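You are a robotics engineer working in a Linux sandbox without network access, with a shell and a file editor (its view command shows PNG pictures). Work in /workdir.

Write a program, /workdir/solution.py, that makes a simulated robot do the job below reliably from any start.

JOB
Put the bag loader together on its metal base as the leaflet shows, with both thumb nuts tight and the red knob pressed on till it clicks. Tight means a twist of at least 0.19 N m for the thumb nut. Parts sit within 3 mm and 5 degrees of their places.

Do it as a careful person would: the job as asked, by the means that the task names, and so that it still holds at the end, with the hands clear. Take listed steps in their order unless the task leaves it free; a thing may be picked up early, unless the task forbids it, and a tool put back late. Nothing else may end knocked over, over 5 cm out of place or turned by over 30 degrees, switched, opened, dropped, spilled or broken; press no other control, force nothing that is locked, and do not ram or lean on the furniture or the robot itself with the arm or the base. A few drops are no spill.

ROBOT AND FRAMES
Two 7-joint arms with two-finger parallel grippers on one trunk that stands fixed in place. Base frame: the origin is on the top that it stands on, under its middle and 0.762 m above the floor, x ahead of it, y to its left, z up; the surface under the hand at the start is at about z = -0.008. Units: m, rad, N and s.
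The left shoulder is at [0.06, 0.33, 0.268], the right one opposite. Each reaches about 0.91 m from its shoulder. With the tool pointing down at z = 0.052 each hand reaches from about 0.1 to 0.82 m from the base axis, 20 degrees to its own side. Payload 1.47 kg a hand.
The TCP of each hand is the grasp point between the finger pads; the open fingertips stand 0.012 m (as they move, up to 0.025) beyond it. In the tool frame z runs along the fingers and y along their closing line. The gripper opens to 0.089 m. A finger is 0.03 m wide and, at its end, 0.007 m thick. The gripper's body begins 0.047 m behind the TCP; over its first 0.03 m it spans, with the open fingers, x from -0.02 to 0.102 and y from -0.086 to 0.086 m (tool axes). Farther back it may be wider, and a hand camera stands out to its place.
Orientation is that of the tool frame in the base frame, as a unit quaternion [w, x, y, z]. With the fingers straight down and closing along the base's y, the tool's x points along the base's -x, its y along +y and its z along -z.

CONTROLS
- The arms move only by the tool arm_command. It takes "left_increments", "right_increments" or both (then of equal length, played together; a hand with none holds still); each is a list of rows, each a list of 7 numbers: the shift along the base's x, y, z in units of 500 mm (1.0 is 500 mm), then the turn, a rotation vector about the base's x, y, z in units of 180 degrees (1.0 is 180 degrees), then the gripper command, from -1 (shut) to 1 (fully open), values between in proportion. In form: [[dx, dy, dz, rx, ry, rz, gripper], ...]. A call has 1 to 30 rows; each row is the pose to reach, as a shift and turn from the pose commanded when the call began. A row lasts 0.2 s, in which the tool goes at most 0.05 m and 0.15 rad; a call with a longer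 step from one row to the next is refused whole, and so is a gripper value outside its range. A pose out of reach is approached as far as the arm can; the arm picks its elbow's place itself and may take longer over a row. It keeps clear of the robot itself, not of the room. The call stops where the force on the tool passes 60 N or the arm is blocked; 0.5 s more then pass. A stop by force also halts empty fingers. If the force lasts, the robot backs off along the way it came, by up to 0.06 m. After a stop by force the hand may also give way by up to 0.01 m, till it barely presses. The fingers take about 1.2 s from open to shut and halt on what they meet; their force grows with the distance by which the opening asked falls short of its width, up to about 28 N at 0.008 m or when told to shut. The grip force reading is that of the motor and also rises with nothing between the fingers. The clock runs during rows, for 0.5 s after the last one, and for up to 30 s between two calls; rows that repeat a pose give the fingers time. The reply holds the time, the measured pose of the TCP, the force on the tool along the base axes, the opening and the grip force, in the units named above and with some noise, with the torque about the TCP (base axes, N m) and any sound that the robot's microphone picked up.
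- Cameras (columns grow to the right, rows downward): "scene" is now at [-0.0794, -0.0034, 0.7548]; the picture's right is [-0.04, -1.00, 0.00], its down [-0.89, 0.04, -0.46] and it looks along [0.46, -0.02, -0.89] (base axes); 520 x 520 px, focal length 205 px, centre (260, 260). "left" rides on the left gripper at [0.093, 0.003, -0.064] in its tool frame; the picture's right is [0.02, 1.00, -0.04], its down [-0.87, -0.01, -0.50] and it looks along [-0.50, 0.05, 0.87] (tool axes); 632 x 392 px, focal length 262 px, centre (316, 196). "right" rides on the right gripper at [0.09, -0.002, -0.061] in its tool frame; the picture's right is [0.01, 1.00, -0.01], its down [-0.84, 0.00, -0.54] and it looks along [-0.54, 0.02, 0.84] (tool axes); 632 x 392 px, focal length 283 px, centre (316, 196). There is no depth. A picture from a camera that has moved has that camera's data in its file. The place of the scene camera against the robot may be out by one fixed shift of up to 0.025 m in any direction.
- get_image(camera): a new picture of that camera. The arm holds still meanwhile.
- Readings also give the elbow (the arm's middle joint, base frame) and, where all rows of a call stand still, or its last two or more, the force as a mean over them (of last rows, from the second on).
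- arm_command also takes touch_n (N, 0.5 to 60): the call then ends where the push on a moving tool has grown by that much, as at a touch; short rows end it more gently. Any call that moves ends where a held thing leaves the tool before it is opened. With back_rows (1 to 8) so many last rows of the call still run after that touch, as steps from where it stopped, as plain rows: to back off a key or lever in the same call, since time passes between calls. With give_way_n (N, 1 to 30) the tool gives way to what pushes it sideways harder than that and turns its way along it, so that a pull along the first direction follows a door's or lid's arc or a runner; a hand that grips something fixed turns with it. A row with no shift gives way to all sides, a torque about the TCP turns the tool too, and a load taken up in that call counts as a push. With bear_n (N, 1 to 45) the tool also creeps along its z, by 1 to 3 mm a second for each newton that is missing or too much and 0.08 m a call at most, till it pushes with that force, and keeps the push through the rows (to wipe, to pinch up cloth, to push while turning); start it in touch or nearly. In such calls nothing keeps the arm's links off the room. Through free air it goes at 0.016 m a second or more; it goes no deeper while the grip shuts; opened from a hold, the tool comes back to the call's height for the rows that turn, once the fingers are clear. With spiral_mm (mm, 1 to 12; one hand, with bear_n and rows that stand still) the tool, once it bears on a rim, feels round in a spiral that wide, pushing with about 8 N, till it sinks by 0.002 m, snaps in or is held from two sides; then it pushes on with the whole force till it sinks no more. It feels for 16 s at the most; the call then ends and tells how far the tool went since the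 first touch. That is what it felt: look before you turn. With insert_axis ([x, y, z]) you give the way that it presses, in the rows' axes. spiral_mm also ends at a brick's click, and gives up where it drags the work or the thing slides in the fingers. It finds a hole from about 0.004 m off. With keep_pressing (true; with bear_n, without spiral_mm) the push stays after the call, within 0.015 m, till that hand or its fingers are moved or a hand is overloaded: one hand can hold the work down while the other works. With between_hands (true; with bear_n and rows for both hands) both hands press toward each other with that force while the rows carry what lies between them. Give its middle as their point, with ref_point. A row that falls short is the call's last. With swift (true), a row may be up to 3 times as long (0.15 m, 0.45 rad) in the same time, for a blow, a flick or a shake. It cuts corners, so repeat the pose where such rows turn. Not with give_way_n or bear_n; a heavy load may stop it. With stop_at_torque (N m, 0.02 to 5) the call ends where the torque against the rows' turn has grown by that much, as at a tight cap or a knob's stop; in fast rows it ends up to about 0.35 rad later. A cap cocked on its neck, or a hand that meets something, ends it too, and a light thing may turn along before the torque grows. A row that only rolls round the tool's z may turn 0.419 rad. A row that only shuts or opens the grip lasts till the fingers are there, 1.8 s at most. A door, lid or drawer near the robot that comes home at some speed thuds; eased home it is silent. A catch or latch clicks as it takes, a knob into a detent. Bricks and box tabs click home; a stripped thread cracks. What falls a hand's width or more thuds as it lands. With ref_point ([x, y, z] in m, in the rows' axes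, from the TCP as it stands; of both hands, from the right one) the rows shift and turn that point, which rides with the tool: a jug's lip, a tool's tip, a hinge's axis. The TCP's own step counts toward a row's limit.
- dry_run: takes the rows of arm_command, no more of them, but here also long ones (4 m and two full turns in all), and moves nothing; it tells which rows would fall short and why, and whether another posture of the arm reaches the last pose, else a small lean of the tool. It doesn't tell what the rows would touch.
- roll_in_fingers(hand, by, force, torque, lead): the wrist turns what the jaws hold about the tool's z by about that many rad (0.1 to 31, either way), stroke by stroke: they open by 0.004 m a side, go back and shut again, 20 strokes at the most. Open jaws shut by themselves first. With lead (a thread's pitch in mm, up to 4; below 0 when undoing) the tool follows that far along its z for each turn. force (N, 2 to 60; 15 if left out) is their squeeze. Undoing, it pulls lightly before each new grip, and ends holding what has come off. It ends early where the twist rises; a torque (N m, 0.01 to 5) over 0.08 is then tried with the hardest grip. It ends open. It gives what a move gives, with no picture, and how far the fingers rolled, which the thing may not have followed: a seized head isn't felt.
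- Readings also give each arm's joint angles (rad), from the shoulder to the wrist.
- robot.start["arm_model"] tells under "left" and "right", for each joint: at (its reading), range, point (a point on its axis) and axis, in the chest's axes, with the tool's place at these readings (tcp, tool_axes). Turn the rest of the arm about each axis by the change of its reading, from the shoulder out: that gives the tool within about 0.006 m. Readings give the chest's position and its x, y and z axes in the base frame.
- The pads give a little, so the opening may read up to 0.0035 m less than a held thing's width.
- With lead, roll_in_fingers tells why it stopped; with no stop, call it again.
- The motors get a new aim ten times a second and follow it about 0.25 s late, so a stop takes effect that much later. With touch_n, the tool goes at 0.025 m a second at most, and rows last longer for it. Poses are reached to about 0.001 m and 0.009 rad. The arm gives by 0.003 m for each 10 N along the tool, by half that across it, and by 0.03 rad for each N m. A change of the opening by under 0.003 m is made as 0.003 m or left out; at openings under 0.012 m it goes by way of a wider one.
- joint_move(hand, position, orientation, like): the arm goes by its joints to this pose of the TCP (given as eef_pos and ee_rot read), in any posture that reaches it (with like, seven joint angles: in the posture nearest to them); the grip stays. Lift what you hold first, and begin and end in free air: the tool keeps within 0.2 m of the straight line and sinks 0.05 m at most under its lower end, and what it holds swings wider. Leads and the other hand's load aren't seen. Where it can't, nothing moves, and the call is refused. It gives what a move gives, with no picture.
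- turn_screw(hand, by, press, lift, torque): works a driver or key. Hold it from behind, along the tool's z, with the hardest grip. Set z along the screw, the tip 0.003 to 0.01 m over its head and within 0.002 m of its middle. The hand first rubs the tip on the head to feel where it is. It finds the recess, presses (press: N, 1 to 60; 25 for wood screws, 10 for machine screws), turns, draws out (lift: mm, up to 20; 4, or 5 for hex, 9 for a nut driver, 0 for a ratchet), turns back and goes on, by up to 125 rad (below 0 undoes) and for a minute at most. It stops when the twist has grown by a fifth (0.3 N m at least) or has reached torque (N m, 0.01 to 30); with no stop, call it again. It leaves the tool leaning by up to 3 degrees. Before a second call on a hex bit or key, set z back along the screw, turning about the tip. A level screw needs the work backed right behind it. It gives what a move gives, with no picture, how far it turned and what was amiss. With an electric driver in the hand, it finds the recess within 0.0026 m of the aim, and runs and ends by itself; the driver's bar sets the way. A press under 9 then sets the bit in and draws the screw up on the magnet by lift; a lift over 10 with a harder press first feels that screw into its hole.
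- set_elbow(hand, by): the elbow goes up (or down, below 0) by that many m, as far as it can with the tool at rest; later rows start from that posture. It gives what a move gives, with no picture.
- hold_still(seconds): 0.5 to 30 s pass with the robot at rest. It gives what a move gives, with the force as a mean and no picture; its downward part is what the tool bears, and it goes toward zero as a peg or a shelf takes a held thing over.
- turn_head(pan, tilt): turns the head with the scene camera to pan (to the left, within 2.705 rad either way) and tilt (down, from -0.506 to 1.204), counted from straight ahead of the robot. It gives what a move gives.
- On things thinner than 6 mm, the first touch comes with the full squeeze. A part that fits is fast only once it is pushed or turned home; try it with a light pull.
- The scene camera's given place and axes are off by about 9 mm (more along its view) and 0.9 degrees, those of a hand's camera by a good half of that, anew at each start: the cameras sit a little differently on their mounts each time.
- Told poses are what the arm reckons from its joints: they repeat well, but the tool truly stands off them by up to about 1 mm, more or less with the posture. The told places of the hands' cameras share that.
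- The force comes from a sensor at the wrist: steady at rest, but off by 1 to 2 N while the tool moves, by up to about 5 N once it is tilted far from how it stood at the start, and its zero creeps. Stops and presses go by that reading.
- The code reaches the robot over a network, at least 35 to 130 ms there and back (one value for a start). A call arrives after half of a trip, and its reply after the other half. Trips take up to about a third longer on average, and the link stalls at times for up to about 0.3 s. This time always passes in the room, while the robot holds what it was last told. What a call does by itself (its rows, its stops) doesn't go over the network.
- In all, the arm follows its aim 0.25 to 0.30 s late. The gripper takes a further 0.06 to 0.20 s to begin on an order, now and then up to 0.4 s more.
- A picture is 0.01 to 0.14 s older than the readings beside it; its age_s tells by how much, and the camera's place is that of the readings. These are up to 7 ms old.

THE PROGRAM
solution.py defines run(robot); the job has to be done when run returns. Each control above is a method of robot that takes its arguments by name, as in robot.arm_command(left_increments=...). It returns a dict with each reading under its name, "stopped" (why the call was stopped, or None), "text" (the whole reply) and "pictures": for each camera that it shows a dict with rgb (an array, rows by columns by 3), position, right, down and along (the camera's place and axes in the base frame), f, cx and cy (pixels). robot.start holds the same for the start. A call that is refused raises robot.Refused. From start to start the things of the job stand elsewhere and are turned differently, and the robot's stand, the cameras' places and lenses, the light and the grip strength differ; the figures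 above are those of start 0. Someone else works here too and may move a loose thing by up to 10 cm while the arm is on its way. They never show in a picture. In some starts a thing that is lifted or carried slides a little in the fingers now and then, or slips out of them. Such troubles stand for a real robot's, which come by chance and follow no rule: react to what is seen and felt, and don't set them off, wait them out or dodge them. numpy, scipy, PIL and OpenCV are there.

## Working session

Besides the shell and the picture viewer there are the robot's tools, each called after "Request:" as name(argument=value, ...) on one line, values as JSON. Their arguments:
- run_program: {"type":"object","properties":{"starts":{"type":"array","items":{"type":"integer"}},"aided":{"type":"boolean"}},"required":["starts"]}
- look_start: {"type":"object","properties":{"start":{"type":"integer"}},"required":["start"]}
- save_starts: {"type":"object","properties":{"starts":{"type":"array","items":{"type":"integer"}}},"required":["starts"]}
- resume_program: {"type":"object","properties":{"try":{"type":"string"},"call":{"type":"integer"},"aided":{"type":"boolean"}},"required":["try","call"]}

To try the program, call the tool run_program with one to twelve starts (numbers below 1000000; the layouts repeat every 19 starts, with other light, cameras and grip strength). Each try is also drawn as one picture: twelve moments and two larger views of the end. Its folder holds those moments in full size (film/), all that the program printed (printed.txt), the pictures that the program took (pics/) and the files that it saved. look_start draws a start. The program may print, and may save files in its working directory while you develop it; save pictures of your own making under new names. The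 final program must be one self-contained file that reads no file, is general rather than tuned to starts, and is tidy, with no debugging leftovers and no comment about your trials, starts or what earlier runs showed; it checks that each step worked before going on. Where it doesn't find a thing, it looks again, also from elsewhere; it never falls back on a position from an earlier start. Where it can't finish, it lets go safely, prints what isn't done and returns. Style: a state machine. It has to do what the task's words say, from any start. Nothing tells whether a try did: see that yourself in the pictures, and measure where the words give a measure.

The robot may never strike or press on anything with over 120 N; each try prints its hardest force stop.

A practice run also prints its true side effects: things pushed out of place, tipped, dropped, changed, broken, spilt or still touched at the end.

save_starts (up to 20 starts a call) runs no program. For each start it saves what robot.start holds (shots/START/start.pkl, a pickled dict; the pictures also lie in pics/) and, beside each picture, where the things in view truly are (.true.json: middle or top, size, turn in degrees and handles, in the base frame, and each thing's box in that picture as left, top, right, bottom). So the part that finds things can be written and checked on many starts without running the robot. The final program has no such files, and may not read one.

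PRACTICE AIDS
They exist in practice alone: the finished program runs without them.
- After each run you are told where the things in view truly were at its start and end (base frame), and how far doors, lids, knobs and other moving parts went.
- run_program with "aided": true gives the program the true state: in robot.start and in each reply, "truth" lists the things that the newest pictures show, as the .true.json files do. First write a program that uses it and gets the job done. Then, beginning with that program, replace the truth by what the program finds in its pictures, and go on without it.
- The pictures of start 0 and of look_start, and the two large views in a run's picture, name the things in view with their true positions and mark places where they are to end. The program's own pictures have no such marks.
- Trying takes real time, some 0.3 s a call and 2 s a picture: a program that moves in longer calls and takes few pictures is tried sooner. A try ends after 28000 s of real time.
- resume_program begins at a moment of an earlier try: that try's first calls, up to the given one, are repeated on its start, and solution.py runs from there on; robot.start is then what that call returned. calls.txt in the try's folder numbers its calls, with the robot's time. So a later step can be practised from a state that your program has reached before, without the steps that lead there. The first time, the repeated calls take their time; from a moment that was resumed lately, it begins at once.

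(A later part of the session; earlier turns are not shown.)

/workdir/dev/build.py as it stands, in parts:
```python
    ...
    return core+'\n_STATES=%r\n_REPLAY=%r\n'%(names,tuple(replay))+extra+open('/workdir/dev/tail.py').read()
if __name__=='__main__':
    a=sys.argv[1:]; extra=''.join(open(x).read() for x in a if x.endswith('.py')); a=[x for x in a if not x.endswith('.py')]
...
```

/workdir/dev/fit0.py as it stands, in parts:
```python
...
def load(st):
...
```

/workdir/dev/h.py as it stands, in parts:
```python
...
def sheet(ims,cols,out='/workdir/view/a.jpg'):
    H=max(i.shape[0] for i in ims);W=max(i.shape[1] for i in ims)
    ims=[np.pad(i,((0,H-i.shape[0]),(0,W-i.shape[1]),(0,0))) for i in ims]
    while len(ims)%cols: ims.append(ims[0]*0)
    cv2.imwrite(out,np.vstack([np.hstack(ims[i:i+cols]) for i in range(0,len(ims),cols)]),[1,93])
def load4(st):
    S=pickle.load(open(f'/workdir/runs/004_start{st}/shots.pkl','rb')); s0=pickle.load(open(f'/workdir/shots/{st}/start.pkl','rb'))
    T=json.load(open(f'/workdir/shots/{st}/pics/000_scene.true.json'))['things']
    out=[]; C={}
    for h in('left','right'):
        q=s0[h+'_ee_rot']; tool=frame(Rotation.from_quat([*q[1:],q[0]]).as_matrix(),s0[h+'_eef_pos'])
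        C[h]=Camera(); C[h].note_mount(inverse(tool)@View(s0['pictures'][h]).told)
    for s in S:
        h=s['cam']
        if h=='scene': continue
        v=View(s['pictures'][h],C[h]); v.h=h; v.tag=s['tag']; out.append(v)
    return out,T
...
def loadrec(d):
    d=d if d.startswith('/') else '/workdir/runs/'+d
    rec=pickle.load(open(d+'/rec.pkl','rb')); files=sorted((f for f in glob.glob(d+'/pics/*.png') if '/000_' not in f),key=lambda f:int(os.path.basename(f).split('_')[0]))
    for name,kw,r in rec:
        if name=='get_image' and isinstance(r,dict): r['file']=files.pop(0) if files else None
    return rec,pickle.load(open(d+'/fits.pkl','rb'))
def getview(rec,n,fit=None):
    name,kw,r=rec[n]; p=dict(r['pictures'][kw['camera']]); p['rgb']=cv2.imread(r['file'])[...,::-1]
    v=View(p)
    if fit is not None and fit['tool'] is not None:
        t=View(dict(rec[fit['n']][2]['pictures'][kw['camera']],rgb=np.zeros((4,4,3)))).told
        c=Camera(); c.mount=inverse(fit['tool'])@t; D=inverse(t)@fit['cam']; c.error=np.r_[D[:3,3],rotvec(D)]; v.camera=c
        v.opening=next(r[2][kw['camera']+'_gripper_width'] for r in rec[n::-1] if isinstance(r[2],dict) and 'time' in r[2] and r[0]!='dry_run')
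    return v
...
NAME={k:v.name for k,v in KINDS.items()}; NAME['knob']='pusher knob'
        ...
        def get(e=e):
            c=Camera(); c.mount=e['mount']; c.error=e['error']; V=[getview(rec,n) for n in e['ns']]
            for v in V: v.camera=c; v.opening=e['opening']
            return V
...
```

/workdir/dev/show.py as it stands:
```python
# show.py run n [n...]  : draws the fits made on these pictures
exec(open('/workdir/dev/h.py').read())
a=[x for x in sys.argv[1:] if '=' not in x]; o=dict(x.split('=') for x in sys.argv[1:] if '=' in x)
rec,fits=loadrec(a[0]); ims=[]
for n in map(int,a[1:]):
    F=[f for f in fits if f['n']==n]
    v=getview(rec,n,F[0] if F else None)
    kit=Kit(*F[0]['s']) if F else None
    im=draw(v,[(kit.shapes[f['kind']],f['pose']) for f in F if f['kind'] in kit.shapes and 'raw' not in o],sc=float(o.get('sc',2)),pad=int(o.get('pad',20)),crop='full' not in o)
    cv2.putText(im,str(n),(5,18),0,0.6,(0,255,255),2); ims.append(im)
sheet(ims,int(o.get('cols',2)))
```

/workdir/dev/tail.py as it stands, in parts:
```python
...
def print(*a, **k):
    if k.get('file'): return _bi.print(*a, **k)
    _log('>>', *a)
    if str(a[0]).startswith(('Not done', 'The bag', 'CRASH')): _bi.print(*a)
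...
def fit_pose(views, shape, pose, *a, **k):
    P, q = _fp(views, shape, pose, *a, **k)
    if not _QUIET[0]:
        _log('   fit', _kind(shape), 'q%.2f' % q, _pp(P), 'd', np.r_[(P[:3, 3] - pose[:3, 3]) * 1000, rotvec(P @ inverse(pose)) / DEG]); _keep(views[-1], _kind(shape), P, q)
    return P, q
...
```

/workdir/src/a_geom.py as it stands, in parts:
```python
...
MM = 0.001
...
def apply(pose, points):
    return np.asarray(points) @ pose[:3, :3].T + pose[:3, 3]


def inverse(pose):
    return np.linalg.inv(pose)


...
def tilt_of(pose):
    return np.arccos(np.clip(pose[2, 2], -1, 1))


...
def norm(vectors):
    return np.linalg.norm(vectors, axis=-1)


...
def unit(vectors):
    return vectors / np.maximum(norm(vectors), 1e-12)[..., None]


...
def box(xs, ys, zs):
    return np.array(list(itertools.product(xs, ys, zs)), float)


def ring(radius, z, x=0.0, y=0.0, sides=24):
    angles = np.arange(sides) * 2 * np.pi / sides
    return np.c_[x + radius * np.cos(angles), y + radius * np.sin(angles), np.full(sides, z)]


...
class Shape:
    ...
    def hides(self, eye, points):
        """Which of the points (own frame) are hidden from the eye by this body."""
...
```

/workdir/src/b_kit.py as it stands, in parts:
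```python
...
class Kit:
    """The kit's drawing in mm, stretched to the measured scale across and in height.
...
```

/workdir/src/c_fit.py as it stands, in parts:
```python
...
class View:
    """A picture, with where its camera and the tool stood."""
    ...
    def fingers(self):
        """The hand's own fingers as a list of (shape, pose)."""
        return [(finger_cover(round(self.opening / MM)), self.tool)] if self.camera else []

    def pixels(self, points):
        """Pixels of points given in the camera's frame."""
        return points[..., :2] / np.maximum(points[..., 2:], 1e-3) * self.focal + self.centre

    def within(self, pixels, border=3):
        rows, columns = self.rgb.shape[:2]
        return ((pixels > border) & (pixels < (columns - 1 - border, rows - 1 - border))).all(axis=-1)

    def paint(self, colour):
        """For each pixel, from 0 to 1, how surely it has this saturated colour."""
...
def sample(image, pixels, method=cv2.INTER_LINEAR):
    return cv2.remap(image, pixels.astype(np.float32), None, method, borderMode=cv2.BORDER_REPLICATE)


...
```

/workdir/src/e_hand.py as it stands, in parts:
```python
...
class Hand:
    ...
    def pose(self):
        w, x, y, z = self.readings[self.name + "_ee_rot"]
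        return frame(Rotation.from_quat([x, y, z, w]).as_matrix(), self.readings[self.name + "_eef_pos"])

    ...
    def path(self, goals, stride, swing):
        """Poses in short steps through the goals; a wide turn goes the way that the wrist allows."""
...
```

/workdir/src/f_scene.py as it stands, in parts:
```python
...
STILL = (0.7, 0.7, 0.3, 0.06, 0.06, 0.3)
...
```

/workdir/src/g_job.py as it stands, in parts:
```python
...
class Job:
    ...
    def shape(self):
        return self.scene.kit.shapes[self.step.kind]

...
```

View /workdir/view/a.jpg

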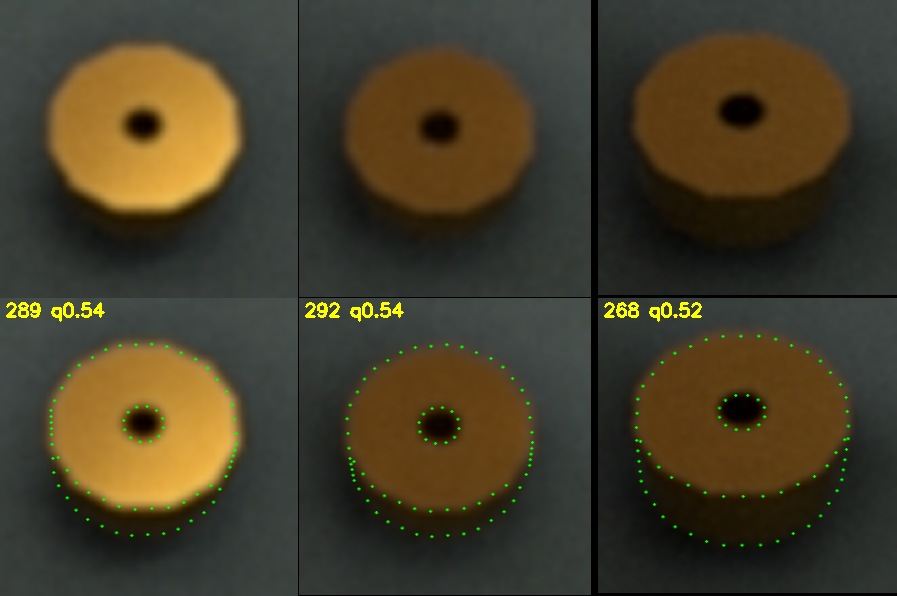

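```bash
cd /workdir && cat > dev/t29.py <<'E'
# hue statistics of fitted parts
exec(open('/workdir/dev/h.py').read())
for d in sys.argv[1:]:
  for dd in sorted(glob.glob('/workdir/runs/'+d+'*')):
    try: rec,fits=loadrec(dd)
    except Exception: continue
    kit=Kit(*fits[-1]['s']); S=collections.defaultdict(list); cache={}
    for f in fits:
        if f['q']<0.47 or f['kind'] not in('nut','bar','rail','knob') or len(S[f['kind']])>14: continue
        if f['n'] not in cache:
            v=getview(rec,f['n'],f); few=v.rgb[::4,::4].reshape(-1,3)+1
            grey=few[(few.min(axis=1)>0.7*few.max(axis=1))&(few.min(axis=1)>40)]; cast=unit(grey.sum(axis=0)+1)*3**.5
            cache[f['n']]=v,cv2.cvtColor(v.rgb/np.float32(cast),cv2.COLOR_RGB2HSV)
        v,hsv=cache[f['n']]; sh=kit.shapes[f['kind']]
        uv=v.pixels(apply(inverse(v.pose)@f['pose'],sh.pieces[0]*0.75)); m=np.zeros(hsv.shape[:2],np.uint8); cv2.fillConvexPoly(m,cv2.convexHull(uv.astype(np.int32)),1)
        if m.sum()<20: continue
        p=hsv[m>0]; p[:,0]=(p[:,0]+60)%360-60; S[f['kind']].append([*np.median(p,axis=0),v.paint(sh.colour)[m>0].mean()])
    print(os.path.basename(dd)[:3]+'_'+dd.split('start')[1],' | '.join('%s h%.0f..%.0f s%.2f p%.2f'%(k,*np.percentile(np.array(S[k])[:,0],(10,90)),np.percentile(np.array(S[k])[:,1],15),np.median(np.array(S[k])[:,3])) for k in('nut','bar','rail','knob') if S[k]))
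E
python3 dev/t29.py 024 018 015_start0 015_start2 015_start3 015_start8
```

```text
024_11 nut h33..36 s0.69 p0.73 | bar h35..40 s0.61 p0.94 | rail h217..218 s0.54 p0.96 | knob h-8..-3 s0.70 p1.00
024_14 nut h30..41 s0.66 p0.88 | bar h32..38 s0.68 p0.79 | rail h214..217 s0.66 p0.97 | knob h-12..-7 s0.73 p1.00
024_17 nut h43..46 s0.79 p0.98 | bar h42..47 s0.80 p0.98 | rail h223..225 s0.63 p0.97 | knob h8..11 s0.76 p1.00
024_18 nut h31..36 s0.66 p0.41 | bar h31..36 s0.61 p0.74 | rail h213..214 s0.58 p0.95 | knob h-10..-8 s0.69 p1.00
024_4 nut h38..42 s0.69 p0.98 | bar h38..43 s0.69 p0.98 | rail h218..220 s0.61 p0.99 | knob h-0..1 s0.68 p1.00
024_6 nut h37..45 s0.69 p0.97 | bar h38..42 s0.76 p0.98 | rail h218..220 s0.63 p0.97 | knob h-2..5 s0.68 p1.00
018_1 nut h40..41 s0.75 p0.96 | bar h42..44 s0.77 p0.98 | rail h220..221 s0.63 p0.96 | knob h3..5 s0.71 p1.00
018_10 nut h38..40 s0.72 p0.94 | bar h40..45 s0.66 p0.97 | rail h220..221 s0.57 p0.96 | knob h0..4 s0.56 p1.00
018_11 nut h33..38 s0.53 p0.80 | bar h35..40 s0.63 p0.94 | rail h217..218 s0.55 p0.96 | knob h-7..-7 s0.72 p0.98
018_12 nut h43..49 s0.74 p0.97 | bar h45..48 s0.78 p0.99 | rail h225..226 s0.62 p0.99 | knob h8..9 s0.78 p1.00
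018_13 nut h35..41 s0.59 p0.95 | bar h40..43 s0.69 p0.98 | rail h215..219 s0.61 p0.96 | knob h-8..1 s0.67 p1.00
018_14 nut h36..41 s0.73 p0.93 | bar h41..41 s0.75 p0.98 | rail h217..219 s0.61 p0.99 | knob h-7..-7 s0.75 p1.00
018_15 nut h36..42 s0.76 p0.93 | bar h39..42 s0.74 p0.97 | rail h218..220 s0.62 p0.91 | knob h-2..-1 s0.73 p1.00
018_16 nut h34..35 s0.82 p0.86 | bar h36..39 s0.73 p0.94 | rail h216..218 s0.68 p0.99 | knob h-11..-6 s0.72 p0.97
018_17 nut h45..48 s0.77 p0.97 | bar h48..48 s0.81 p1.00 | rail h223..223 s0.65 p1.00 | knob h7..7 s0.83 p1.00
018_5 nut h36..41 s0.57 p0.96 | bar h39..41 s0.51 p0.95 | rail h217..218 s0.53 p1.00 | knob h-11..-5 s0.37 p1.00
018_7 nut h42..43 s0.74 p0.93 | bar h43..48 s0.70 p0.98 | rail h222..223 s0.58 p0.91 | knob h7..8 s0.69 p1.00
018_9 nut h36..42 s0.71 p0.96 | bar h38..42 s0.74 p0.97 | rail h218..219 s0.61 p0.97 | knob h-5..-3 s0.63 p1.00
015_0 nut h38..41 s0.76 p0.91 | bar h42..46 s0.70 p0.97 | rail h219..222 s0.62 p0.95 | knob h3..6 s0.70 p0.99
015_2 nut h38..45 s0.73 p0.96 | bar h41..43 s0.79 p0.98 | rail h221..221 s0.63 p0.98 | knob h3..5 s0.70 p1.00
015_8 nut h37..39 s0.85 p0.97 | bar h38..44 s0.87 p0.98 | rail h219..221 s0.71 p0.97 | knob h-5..0 s0.57 p1.00
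```

```bash
cd /workdir && ls shots; cat > dev/t30.py <<'E'
exec(open('/workdir/dev/h.py').read())
ims=[]
for st in sorted(map(int,os.listdir('/workdir/shots'))):
    s=pickle.load(open(f'/workdir/shots/{st}/start.pkl','rb')); o=[]
    for c in('left','right'):
        v=View(s['pictures'][c]); few=v.rgb[::4,::4].reshape(-1,3)+1
        grey=few[(few.min(axis=1)>0.7*few.max(axis=1))&(few.min(axis=1)>40)]; cast=unit(grey.sum(axis=0)+1)*3**.5
        h=cv2.cvtColor(v.rgb/np.float32(cast),cv2.COLOR_RGB2HSV).reshape(-1,3); m=(h[:,0]<60)&(h[:,1]>0.3)&(h[:,1]*h[:,2]>15)
        if m.mean()>0.06: o.append('%s %.2f h%s s%s'%(c[0],m.mean(),np.percentile(h[m,0],(20,50,80)).round(),np.percentile(h[m,1],(20,50,80))))
    if o: print(st,' | '.join(o))
    im=cv2.resize(s['pictures']['scene']['rgb'][90:330,140:380,::-1],(180,180),interpolation=cv2.INTER_AREA); cv2.putText(im,str(st),(5,18),0,0.6,(0,255,255),2); ims.append(im)
sheet(ims,7)
E
python3 dev/t30.py
```

```text
0
1
10
11
12
13
14
15
16
17
18
2
3
4
5
6
7
8
9
```

View /workdir/view/a.jpg

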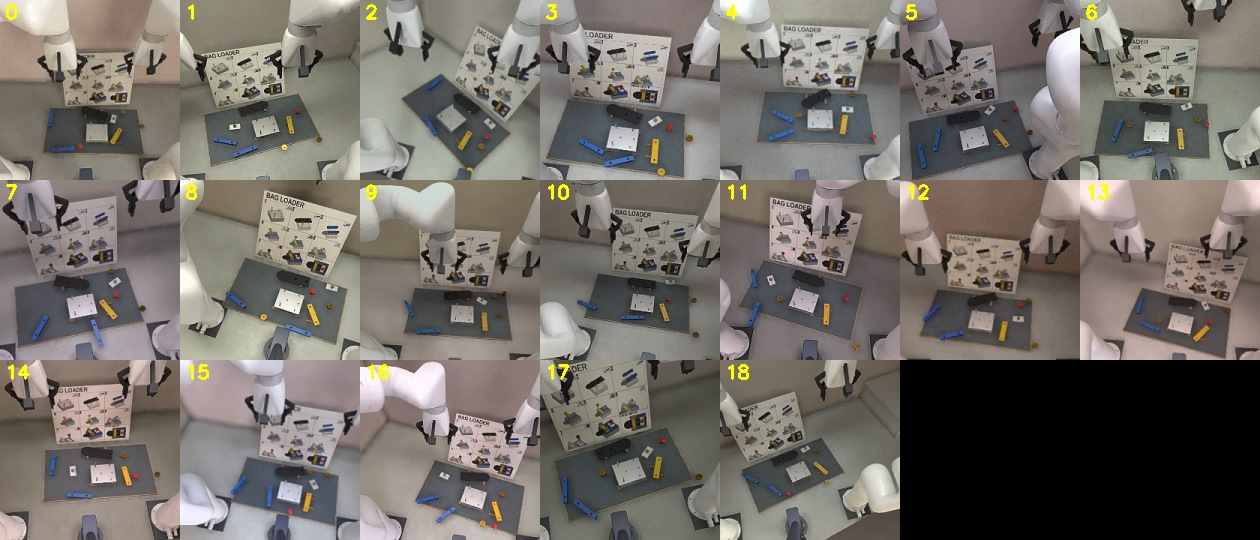

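```bash
cd /workdir && grep -l episodes dev/*.py; cat dev/t20.py; sed -i 's/HUES = {.*/HUES = {"red": (-2, 23), "yellow": (42, 22), "blue": (219, 24)}/' src/c_fit.py
```

```text
dev/b1.py
dev/h.py
dev/t11.py
dev/t12.py
exec(open('/workdir/dev/h.py').read())
kind=sys.argv[1]; acc=collections.defaultdict(list); ims=[]
for d in sorted(glob.glob('/workdir/runs/01[3457]*')):
    try: rec,fits=loadrec(d)
    except Exception: continue
    last={}
    for f in fits:
        if f['kind']==kind and f['q']>.45 and norm(f['cam'][:3,3]-f['pose'][:3,3])<.165 and tilt_of(f['pose'])<.01: 
            if f['n'] not in last or f['opening']>.034: last[f['n']]=f
    for n,f in last.items():
        kit=Kit(*f['s']); sh=kit.shapes[kind]; v=getview(rec,n,f); tc=inverse(v.pose)@f['pose']
        pts,px,nr,g=visible_edges(v,sh,tc,v.fingers())
        off,w=nearest_edges(v,sh.colour,px,nr,g<SIDES,2.5)
        mm=off*apply(tc,pts)[:,2]/v.focal*1000; P=pts/kit.mm
        for p,m,ww,gg,nn in zip(P,mm,w,g,nr):
            if ww>.5: acc[(int(round(p[2]/2)*2), 'crease' if gg>=SIDES else 'side' if abs(nn[0])>.7 else 'tb')].append(m)
        if len(ims)<8 and (len(ims)%2==0)==(f['opening']>.034): ims.append(draw(v,[(sh,f['pose'])],sc=6,pad=8))
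for k in sorted(acc): print(k,len(acc[k]),'%.2f'%np.median(acc[k]))
sheet(ims,4)
```

```bash
cd /workdir && cat dev/b1.py; cat > dev/t31.py <<'E'
# refit logged fits with old and new hues
exec(open('/workdir/dev/h.py').read())
new=dict(View.HUES); old={"red": (2, 20), "yellow": (48, 18), "blue": (220, 24)}
for d in sys.argv[1:]:
    rec,fits=loadrec(d); kit=Kit(*fits[-1]['s']); S=collections.defaultdict(list)
    for f in fits:
        if f['q']<0.42 or f['kind'] not in('nut','bar','knob') or f['opening']<0.034 or f['pose'][2,3]>0.03: continue
        o=[]
        for H in(old,new):
            View.HUES=H; v=getview(rec,f['n'],f); o.append(fit_pose([v],kit.shapes[f['kind']],f['pose'],STILL,2*MM)[1])
        S[f['kind']].append(o)
    print(d,{k:(np.percentile(x,20,axis=0).round(2).tolist(),np.median(x,axis=0).round(2).tolist()) for k,x in S.items()})
E
python3 dev/t31.py 024_start14 024_start18 024_start11 024_start17
```

```text
exec(open('/workdir/dev/h.py').read())
kind=sys.argv[1]; out=[]
for d in sorted(sum((glob.glob('/workdir/runs/'+p+'*') for p in sys.argv[2:]),[])):
    d=os.path.basename(d); row=[]; k=0
    for state,step,ns,get,T,sc in episodes(d):
        if kind not in [s.kind for s in STEPS[step:]]: continue
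        t=[t for t in T if t['name']==NAME[kind]]
        if not t: continue
        v=get()[-1]; c=np.array(t[0]['centre']); sh=sc.kit.shapes[kind]
        if not v.within(v.pixels(apply(inverse(v.pose),c)),25): continue
        k+=1
        if k>10: break
        cen,rad=(apply(v.tool,(-0.08,0,0)),.33) if state=='survey' else (v.tool[:3,3],.14)
        if abs(cen-c)[:2].max()>rad-.03: continue
        M=spot(v,sh,np.r_[cen[:2],sc.height(KINDS[kind].rests[0])-sh.extent(np.eye(4))[0]],rad,sc.assembly()+sc.leaflet()+getattr(sc,'robot',[]),count=5)
        hit=[i for i,m in enumerate(M) if norm(m[1][:2,3]-c[:2])<.012]
        row.append('%s%d:%s'%(state[0],ns[-1],'#%d %.2f'%(hit[0],M[hit[0]][0]) if hit else 'MISS')+'/%.2f'%max(m[0] for i,m in enumerate(M) if i not in hit))
    print(d,' '.join(row))
024_start14 {'bar': ([0.67, 0.66], [0.73, 0.74]), 'nut': ([0.49, 0.53], [0.53, 0.66]), 'knob': ([0.62, 0.63], [0.66, 0.66])}
024_start18 {'bar': ([0.74, 0.74], [0.76, 0.76]), 'nut': ([0.67, 0.69], [0.68, 0.74]), 'knob': ([0.66, 0.65], [0.68, 0.68])}
024_start11 {'bar': ([0.77, 0.76], [0.79, 0.78]), 'nut': ([0.65, 0.65], [0.75, 0.75]), 'knob': ([0.64, 0.64], [0.67, 0.67])}
024_start17 {'bar': ([0.71, 0.7], [0.72, 0.71]), 'nut': ([0.67, 0.67], [0.75, 0.75]), 'knob': ([0.62, 0.62], [0.64, 0.64])}
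```

```bash
cd /workdir && cat > dev/t32.py <<'E'
# collect rail/bar fits with the true tilt; save rectified hole patches
exec(open('/workdir/dev/h.py').read())
out=[]
for dd in sorted(sum((glob.glob('/workdir/runs/'+p+'*') for p in sys.argv[1:]),[])):
    try: rec,fits=loadrec(dd)
    except Exception: continue
    if not fits: continue
    kit=Kit(*fits[-1]['s']); last={}
    for f in fits:
        if f['kind'] in('rail','bar') and f['q']>0.5 and tilt_of(f['pose'])<0.2 and norm(f['cam'][:3,3]-f['pose'][:3,3])<0.23:
            key=(f['n'],f['kind'],tuple((f['pose'][:2,3]*30).round()))
            if key not in last or f['q']>last[key]['q']: last[key]=f
    for f in last.values():
        T=[t for t in rec[f['n']][2].get('truth',[]) if t['name']==NAME[f['kind']] and norm(t['centre']-f['pose'][:3,3])<0.008]
        B=[t for t in rec[0][2]['truth'] if t['name']=='loader base']
        if not T or not B: continue
        held=f['opening']<0.026 and abs(f['opening']-np.ptp(kit.shapes[f['kind']].pieces[0][:,1]))<0.003
        if not held and norm((B[0]['centre']-f['pose'][:3,3])[:2])<0.05: continue
        out.append(dict(run=os.path.basename(dd),f=f,tilt=T[0]['tilt'],held=held))
pickle.dump(out,open('/tmp/holes.pkl','wb'))
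c=collections.Counter((o['f']['kind'],o['held'],o['tilt']>90) for o in out); print(c)
print([(o['run'],o['f']['n'],o['f']['kind'],o['held']) for o in out if o['tilt']>90])
E
python3 dev/t32.py 015 018 020 021 024
```

```text
Counter({('rail', False, False): 231, ('rail', np.True_, False): 106, ('bar', False, False): 89, ('bar', np.True_, False): 53, ('rail', False, True): 9, ('rail', np.True_, True): 8})
[('018_start11', 151, 'rail', False), ('018_start11', 153, 'rail', False), ('018_start11', 158, 'rail', False), ('018_start11', 164, 'rail', np.True_), ('018_start11', 167, 'rail', np.True_), ('021_start18', 207, 'rail', np.True_), ('021_start18', 210, 'rail', np.True_), ('021_start2', 205, 'rail', False), ('021_start2', 209, 'rail', False), ('021_start2', 215, 'rail', False), ('021_start2', 222, 'rail', np.True_), ('021_start2', 225, 'rail', np.True_), ('021_start3', 388, 'rail', False), ('021_start3', 392, 'rail', False), ('021_start3', 397, 'rail', False), ('021_start3', 406, 'rail', np.True_), ('021_start3', 409, 'rail', np.True_)]
```

```bash
cd /workdir && cat > dev/t33.py <<'E'
exec(open('/workdir/dev/h.py').read())
O=pickle.load(open('/tmp/holes.pkl','rb')); R={}; K={}
def patches(o):
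    f=o['f']; rec=R.get(o['run']) or R.setdefault(o['run'],loadrec(o['run'])[0]); v=getview(rec,f['n'],f); kit=K.get(f['s']) or K.setdefault(f['s'],Kit(*f['s']))
    x,z=(35,9) if f['kind']=='rail' else (39,4); t=np.linspace(-9,9,60); out=[]
    for s in(1,-1):
        g=np.stack(np.broadcast_arrays(s*x+t[:,None],t[None],float(z)),-1)*kit.mm
        im=sample(v.rgb,v.pixels(apply(inverse(v.pose)@f['pose'],g)),cv2.INTER_CUBIC); out.append((255*(im/im.max()).clip(0,1)**.8).astype(np.uint8)[...,::-1])
    return np.vstack(out)
if __name__=='__main__':
    rng=np.random.default_rng(0)
    A=[o for o in O if o['tilt']>90]; A+=A[:3]
    for kind,held in(('rail',False),('rail',True),('bar',False)):
        B=[o for o in O if o['tilt']<90 and o['f']['kind']==kind and o['held']==held]; A+=[B[i] for i in rng.choice(len(B),20,replace=False)]
    sheet([np.pad(patches(o),((0,8),(0,2),(0,0))) for o in A],20)
E
python3 dev/t33.py
```

```text
(no output)
```

View /workdir/view/a.jpg

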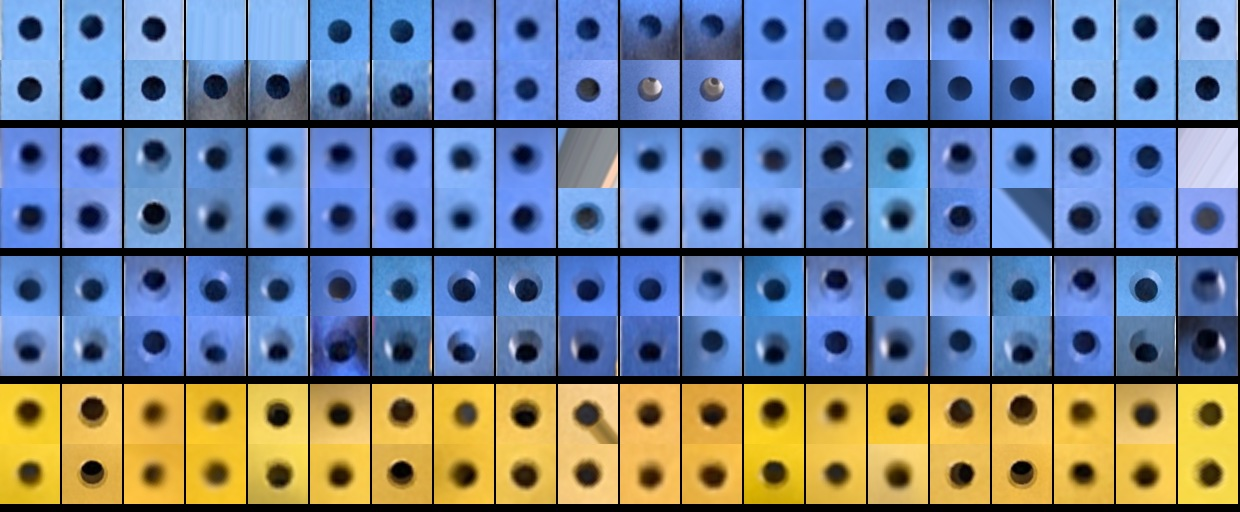

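```bash
cd /workdir && cat > dev/t34.py <<'E'
exec(open('/workdir/dev/h.py').read())
O=pickle.load(open('/tmp/holes.pkl','rb')); R={}; K={}
def lop(v,kit,kind,pose):
    x,z=(35,9) if kind=='rail' else (39,4); out=[]
    spokes=np.stack([ring(r,0,sides=16) for r in np.arange(3,7.1,0.5)])
    for s in(1,-1):
        c=box(s*x+np.arange(-1.8,1.81,0.1),np.arange(-1.8,1.81,0.1),[z])
        P=apply(pose,(c[len(c)//2]+spokes[-1])*kit.mm)
        if not v.within(v.pixels(apply(inverse(v.pose),P))).all() or any(sh.hides(apply(inverse(p),v.pose[:3,3]),apply(inverse(p),P)).any() for sh,p in v.fingers()): continue
        px=v.pixels(apply(inverse(v.pose)@pose,(c[:,None]+spokes.reshape(-1,3))*kit.mm))
        I=sample(v.rgb,px).reshape(len(c),*spokes.shape[:2],3)
        C=np.ptp(I,axis=-1); L=I.sum(-1)
        C=C/C[:,-1].mean(); L=L/L[:,-1].mean()
        D=(C[...,:8]-C[...,8:]); k=((D[:,:3]**2).mean((1,2))).argmin()
        E=(L[k,:,:8]-L[k,:,8:]); E=E-E[-1]*np.arange(3,7.1,0.5)[:,None]/7
        eye=apply(inverse(pose),v.pose[:3,3])/kit.mm-c[k]
        off=(c[k]-c[len(c)//2])[:2]@unit(eye[:2])
        H=np.fft.rfft(L[k],axis=1)[:,1]/8; H=abs(H-H[-1]*np.arange(3,7.1,0.5)/7)
        out.append([100*H[3],100*H[4],100*H[5],off,norm(eye[:2])/eye[2],norm(eye)])
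    return out
rows=[]
for o in O:
    f=o['f']; rec=R.get(o['run']) or R.setdefault(o['run'],loadrec(o['run'])[0]); v=getview(rec,f['n'],f); kit=K.get(f['s']) or K.setdefault(f['s'],Kit(*f['s']))
    o['x']=lop(v,kit,f['kind'],f['pose'])
pickle.dump(O,open('/tmp/holes2.pkl','wb'))
for kind,held,flip in itertools.product(('rail','bar'),(False,True),(False,True)):
    X=np.array([x for o in O if o['f']['kind']==kind and o['held']==held and (o['tilt']>90)==flip for x in o['x']])
    if len(X): print(kind,'held' if held else 'lying','flip' if flip else 'up',len(X),*[np.percentile(X[:,k],(0,10,50,90,100)).round(1) for k in(0,1,3)])
E
python3 dev/t34.py
```

```text
rail lying up 440 [ 0.8  5.3 12.6 24.7 43.3] [ 0.1  6.5 12.7 24.  38.1] [-1.8  0.   0.5  1.2  1.8]
rail lying flip 18 [0.6 0.9 2.6 4.9 6.8] [0.1 0.3 1.2 2.  2.7] [-0.2 -0.1  0.3  0.5  0.6]
rail held up 200 [ 3.9  5.6 13.8 31.1 69.6] [ 3.8  6.3 11.4 28.3 59. ] [-1.8  0.9  1.3  1.8  1.8]
rail held flip 14 [ 0.7  1.5  4.5 41.7 50. ] [ 0.8  1.1  2.3 22.1 42.5] [-0.7 -0.2  0.4  1.4  1.8]
bar lying up 175 [ 1.8  6.1 12.2 20.8 33.6] [ 2.2  5.7  9.4 16.  26.5] [-0.2  0.2  0.5  1.1  1.8]
bar held up 106 [ 1.7  6.5 14.  29.  35.4] [ 3.9  5.9 12.  26.3 29.6] [0.2 0.5 0.7 1.2 1.6]
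```

```bash
cd /workdir && python3 - <<'E'
import pickle,collections,numpy as np
O=pickle.load(open('/tmp/holes2.pkl','rb')); G=collections.defaultdict(list)
for o in O:
    if not o['held']: G[o['tilt']>90,o['f']['kind'],o['run'],tuple((o['f']['pose'][:2,3]*30).round())]+=[round(float(x[1]),1) for x in o['x']]
R=sorted((np.median(v),k[:3],v) for k,v in G.items() if len(v)>=4)
print(len(R))
for r in R[:12]: print(r)
E
```

```text
95
(np.float64(0.55), (True, 'rail', '018_start11'), [0.5, 0.1, 0.6, 0.9, 0.1, 1.7])
(np.float64(1.3), (True, 'rail', '021_start3'), [1.3, 1.2, 0.3, 2.0, 1.5, 1.3])
(np.float64(1.5), (True, 'rail', '021_start2'), [1.0, 2.7, 2.0, 1.9, 1.1, 0.4])
(np.float64(4.25), (False, 'rail', '018_start16'), [3.4, 8.4, 1.4, 5.1, 2.3, 8.3])
(np.float64(5.75), (False, 'rail', '024_start6'), [5.9, 8.9, 6.7, 5.6, 5.3, 4.7, 3.5, 16.2])
(np.float64(5.85), (False, 'bar', '024_start6'), [4.1, 6.8, 4.9, 4.0, 9.0, 7.9])
(np.float64(5.949999999999999), (False, 'bar', '024_start14'), [4.8, 4.7, 6.3, 5.6, 11.2, 7.4])
(np.float64(6.449999999999999), (False, 'rail', '021_start6'), [6.3, 7.5, 9.8, 8.0, 5.7, 5.5, 5.2, 6.6, 4.0, 11.7])
(np.float64(6.55), (False, 'bar', '018_start13'), [2.9, 2.2, 6.9, 6.3, 13.2, 6.8])
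(np.float64(6.75), (False, 'bar', '015_start4'), [6.2, 7.3, 5.8, 5.4, 9.3, 8.2])
(np.float64(6.9), (False, 'rail', '015_start6'), [11.5, 6.6, 10.4, 3.2, 7.2, 3.2, 6.6, 11.6])
(np.float64(7.1), (False, 'bar', '018_start9'), [6.1, 4.9, 3.5, 8.1, 9.0, 14.2])
```

```bash
cd /workdir && python3 dev/sum.py 021_start10 021_start17 021_start8; n=$(grep -B30 -m1 'no hand can' runs/021_start10/log.txt | grep img | tail -1 | cut -d' ' -f1); echo $n; python3 dev/show.py 021_start10 $n sc=2 full=1 cols=1
```

```text
021_start10 n1187 cpu249  0FCSCSipcnk 1ipcRVipcDipcDipcDipcnk 2ipcRVipcnk 3ipcRVipcnk 4ipcRViRVipcnkWk 5SSSiRViSiRViiSiRVSiRVSiRVSiRVSiRVSSSiRViSiiSiRViiSiRVSEND | 171:inj; 376:inj; 452:inj; 531:inj; 552:no hand can get at thumb nut; JUDGE 1 1 1 1 1 71![ 36.  58. -20.]!a90 206![109. 171. -36.]!a9 129![102.  53. -60.]
021_start17 n1133 cpu169  0FCSCSipcnk 1ipcRVipcnk 2ipRiipcRVipcnk 3ipcRVipcnk 4ipcRViiipcnkWk 5SSSiSiSSipcDipcRVipcnkWk 6ipcRVipcnk 7ipcRVipcDipcDipcnkPkQVQVQV 8END | 174:inj; 239:guide rail has moved; 275:inj; 349:inj; 421:inj; 719:inj; 859:inj; 935:inj; JUDGE 0 1 1 1 1 1 1 1
021_start8 n514 cpu131  0FCSCSipcnk 1ipcRVipcnk 2ipcRVipcDipRipcDipcDipcDRipcDipcDipcDiEND | 164:inj; 240:inj; 310:DROP; 407:DROP; JUDGE 1 1 74![ 1. 74.  1.] 158![152. -19. -39.]!a36 160![ -49. -142.  -55.] 100![-49. -68. -55.] 205![142. 144. -34.] 119![ 60.  87. -55.]
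552
```

View /workdir/view/a.jpg

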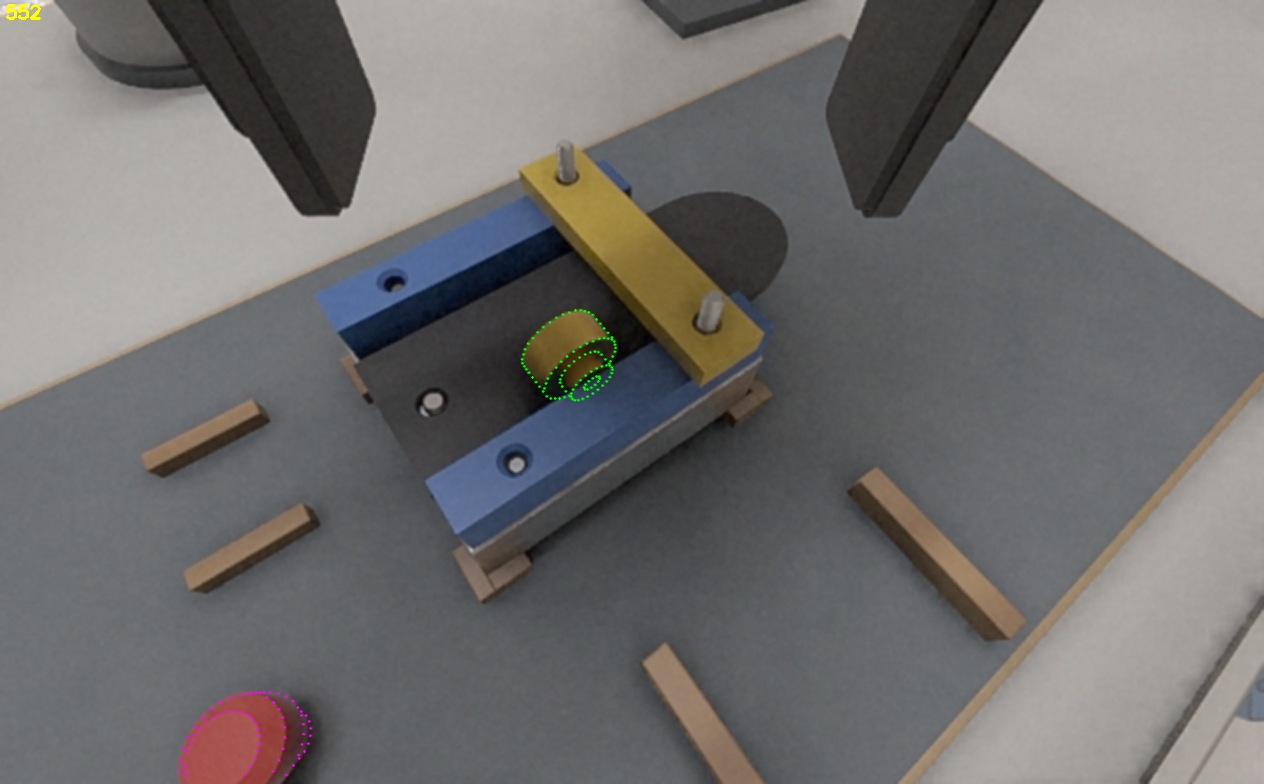

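```bash
cd /workdir && grep -E '== (survey|inspect [45])|see nut' runs/021_start17/log.txt | cut -c1-170 | head -40; grep -E '== (survey|inspect [45])|see nut' runs/024_start17/log.txt | cut -c1-170 | head; grep -E '== (survey|inspect 5)|see nut' runs/021_start10/log.txt | cut -c1-170 | sed -n 8,22p
```

```text
== survey 0 cpu 4
   see nut q0.67 [267.3  33.2  15.2] yaw 4.6 tilt 0.0; q0.51 [ 275.2 -205.3   15.1] yaw -6.2 tilt 0.0
== survey 0 cpu 13
   see nut q0.80 [ 171.  -346.4    5.8] yaw 3.8 tilt 0.0; q0.72 [267.8  34.1  15.4] yaw 5.1 tilt 0.0; q0.41 [ 276.5 -205.1   15.4] yaw -0.3 tilt 0.0
   see nut q0.80 [267.   33.9  15.2] yaw 3.0 tilt 0.0
   see nut q0.79 [267.4  33.   15.4] yaw -4.0 tilt 0.0
   see nut q0.71 [267.3  33.6  15.6] yaw -4.8 tilt 0.0
   see nut q0.74 [267.4  33.   15.4] yaw -2.4 tilt 0.0
   see nut q0.68 [267.6  33.3  15.4] yaw 1.3 tilt 0.0
== inspect 4 cpu 67
   see nut q0.72 [267.1  33.7  16.3] yaw -6.5 tilt 2.3
== inspect 4 cpu 73
   see nut q0.59 [266.7  25.2  21.3] yaw 112.7 tilt 90.4
== inspect 4 cpu 80
   see nut q0.40 [265.2  24.8  19.2] yaw 113.7 tilt 93.7
== inspect 4 cpu 85
   see nut q0.80 [ 169.8 -346.5    5.9] yaw 1.3 tilt 0.0
== survey 5 cpu 88
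== survey 5 cpu 90
== survey 5 cpu 91
   see nut q0.45 [266.5  24.6  15. ] yaw 6.2 tilt 0.0
== inspect 5 cpu 97
== survey 5 cpu 102
   see nut q0.55 [271.2  27.5  19.5] yaw -66.5 tilt 90.0
== inspect 5 cpu 108
   see nut q0.46 [266.8  25.3  19.4] yaw 114.0 tilt 90.0
== survey 5 cpu 112
== survey 5 cpu 116
   see nut q0.51 [266.2  25.3  19.1] yaw 111.5 tilt 90.0
== inspect 5 cpu 123
   see nut q0.64 [265.6  24.8  19.4] yaw 113.2 tilt 90.0
== inspect 5 cpu 129
   see nut q0.73 [309.3  80.4  15.2] yaw -10.5 tilt 0.0
== inspect 5 cpu 131
   see nut q0.67 [283.3  52.8  17.4] yaw -12.0 tilt 36.4
== survey 0 cpu 4
   see nut q0.66 [267.3  32.9  15.7] yaw 5.5 tilt 0.0; q0.49 [ 275.9 -205.8   15.7] yaw -5.3 tilt 0.0
== survey 0 cpu 11
   see nut q0.79 [ 171.  -346.8    6.1] yaw 3.7 tilt 0.0; q0.73 [268.   34.2  15.6] yaw 5.1 tilt 0.0
   see nut q0.78 [267.3  33.8  15.5] yaw 1.7 tilt 0.0
   see nut q0.77 [267.9  32.9  15.7] yaw -3.7 tilt 0.0
== inspect 4 cpu 46
   see nut q0.76 [ 170.5 -346.7    6.3] yaw -2.5 tilt 0.0
== inspect 4 cpu 59
   see nut q0.80 [165.5  95.8  15.8] yaw -4.3 tilt 0.0; q0.79 [267.2  33.1  15.5] yaw -6.8 tilt 0.0
   see nut q0.77 [ 431.8 -187.1   -1.1] yaw 6.5 tilt 0.0
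   see nut q0.79 [ 239.  -209.3   -0.8] yaw 3.9 tilt 0.0
   see nut q0.53 [350.6  75.4  50.1] yaw -84.0 tilt 88.1
   see nut q0.86 [ 431.8 -186.7   -0.8] yaw 9.7 tilt 0.0
== survey 5 cpu 97
== survey 5 cpu 99
== survey 5 cpu 100
   see nut q0.56 [350.7  74.8  48.8] yaw -84.9 tilt 89.9; q0.40 [543.2 110.3  66.7] yaw -150.5 tilt 109.9
== inspect 5 cpu 106
   see nut q0.59 [350.9  75.   49.9] yaw -85.0 tilt 89.9
== inspect 5 cpu 112
== survey 5 cpu 115
   see nut q0.48 [350.4  75.8  48.1] yaw -84.2 tilt 89.3; q0.42 [542.   99.9  67. ] yaw -139.6 tilt 102.0; q0.41 [536.7 -19.2  51.4] yaw 178.6 tilt 93.8
== inspect 5 cpu 120
   see nut q0.55 [350.5  74.9  51.1] yaw -84.8 tilt 90.0
```

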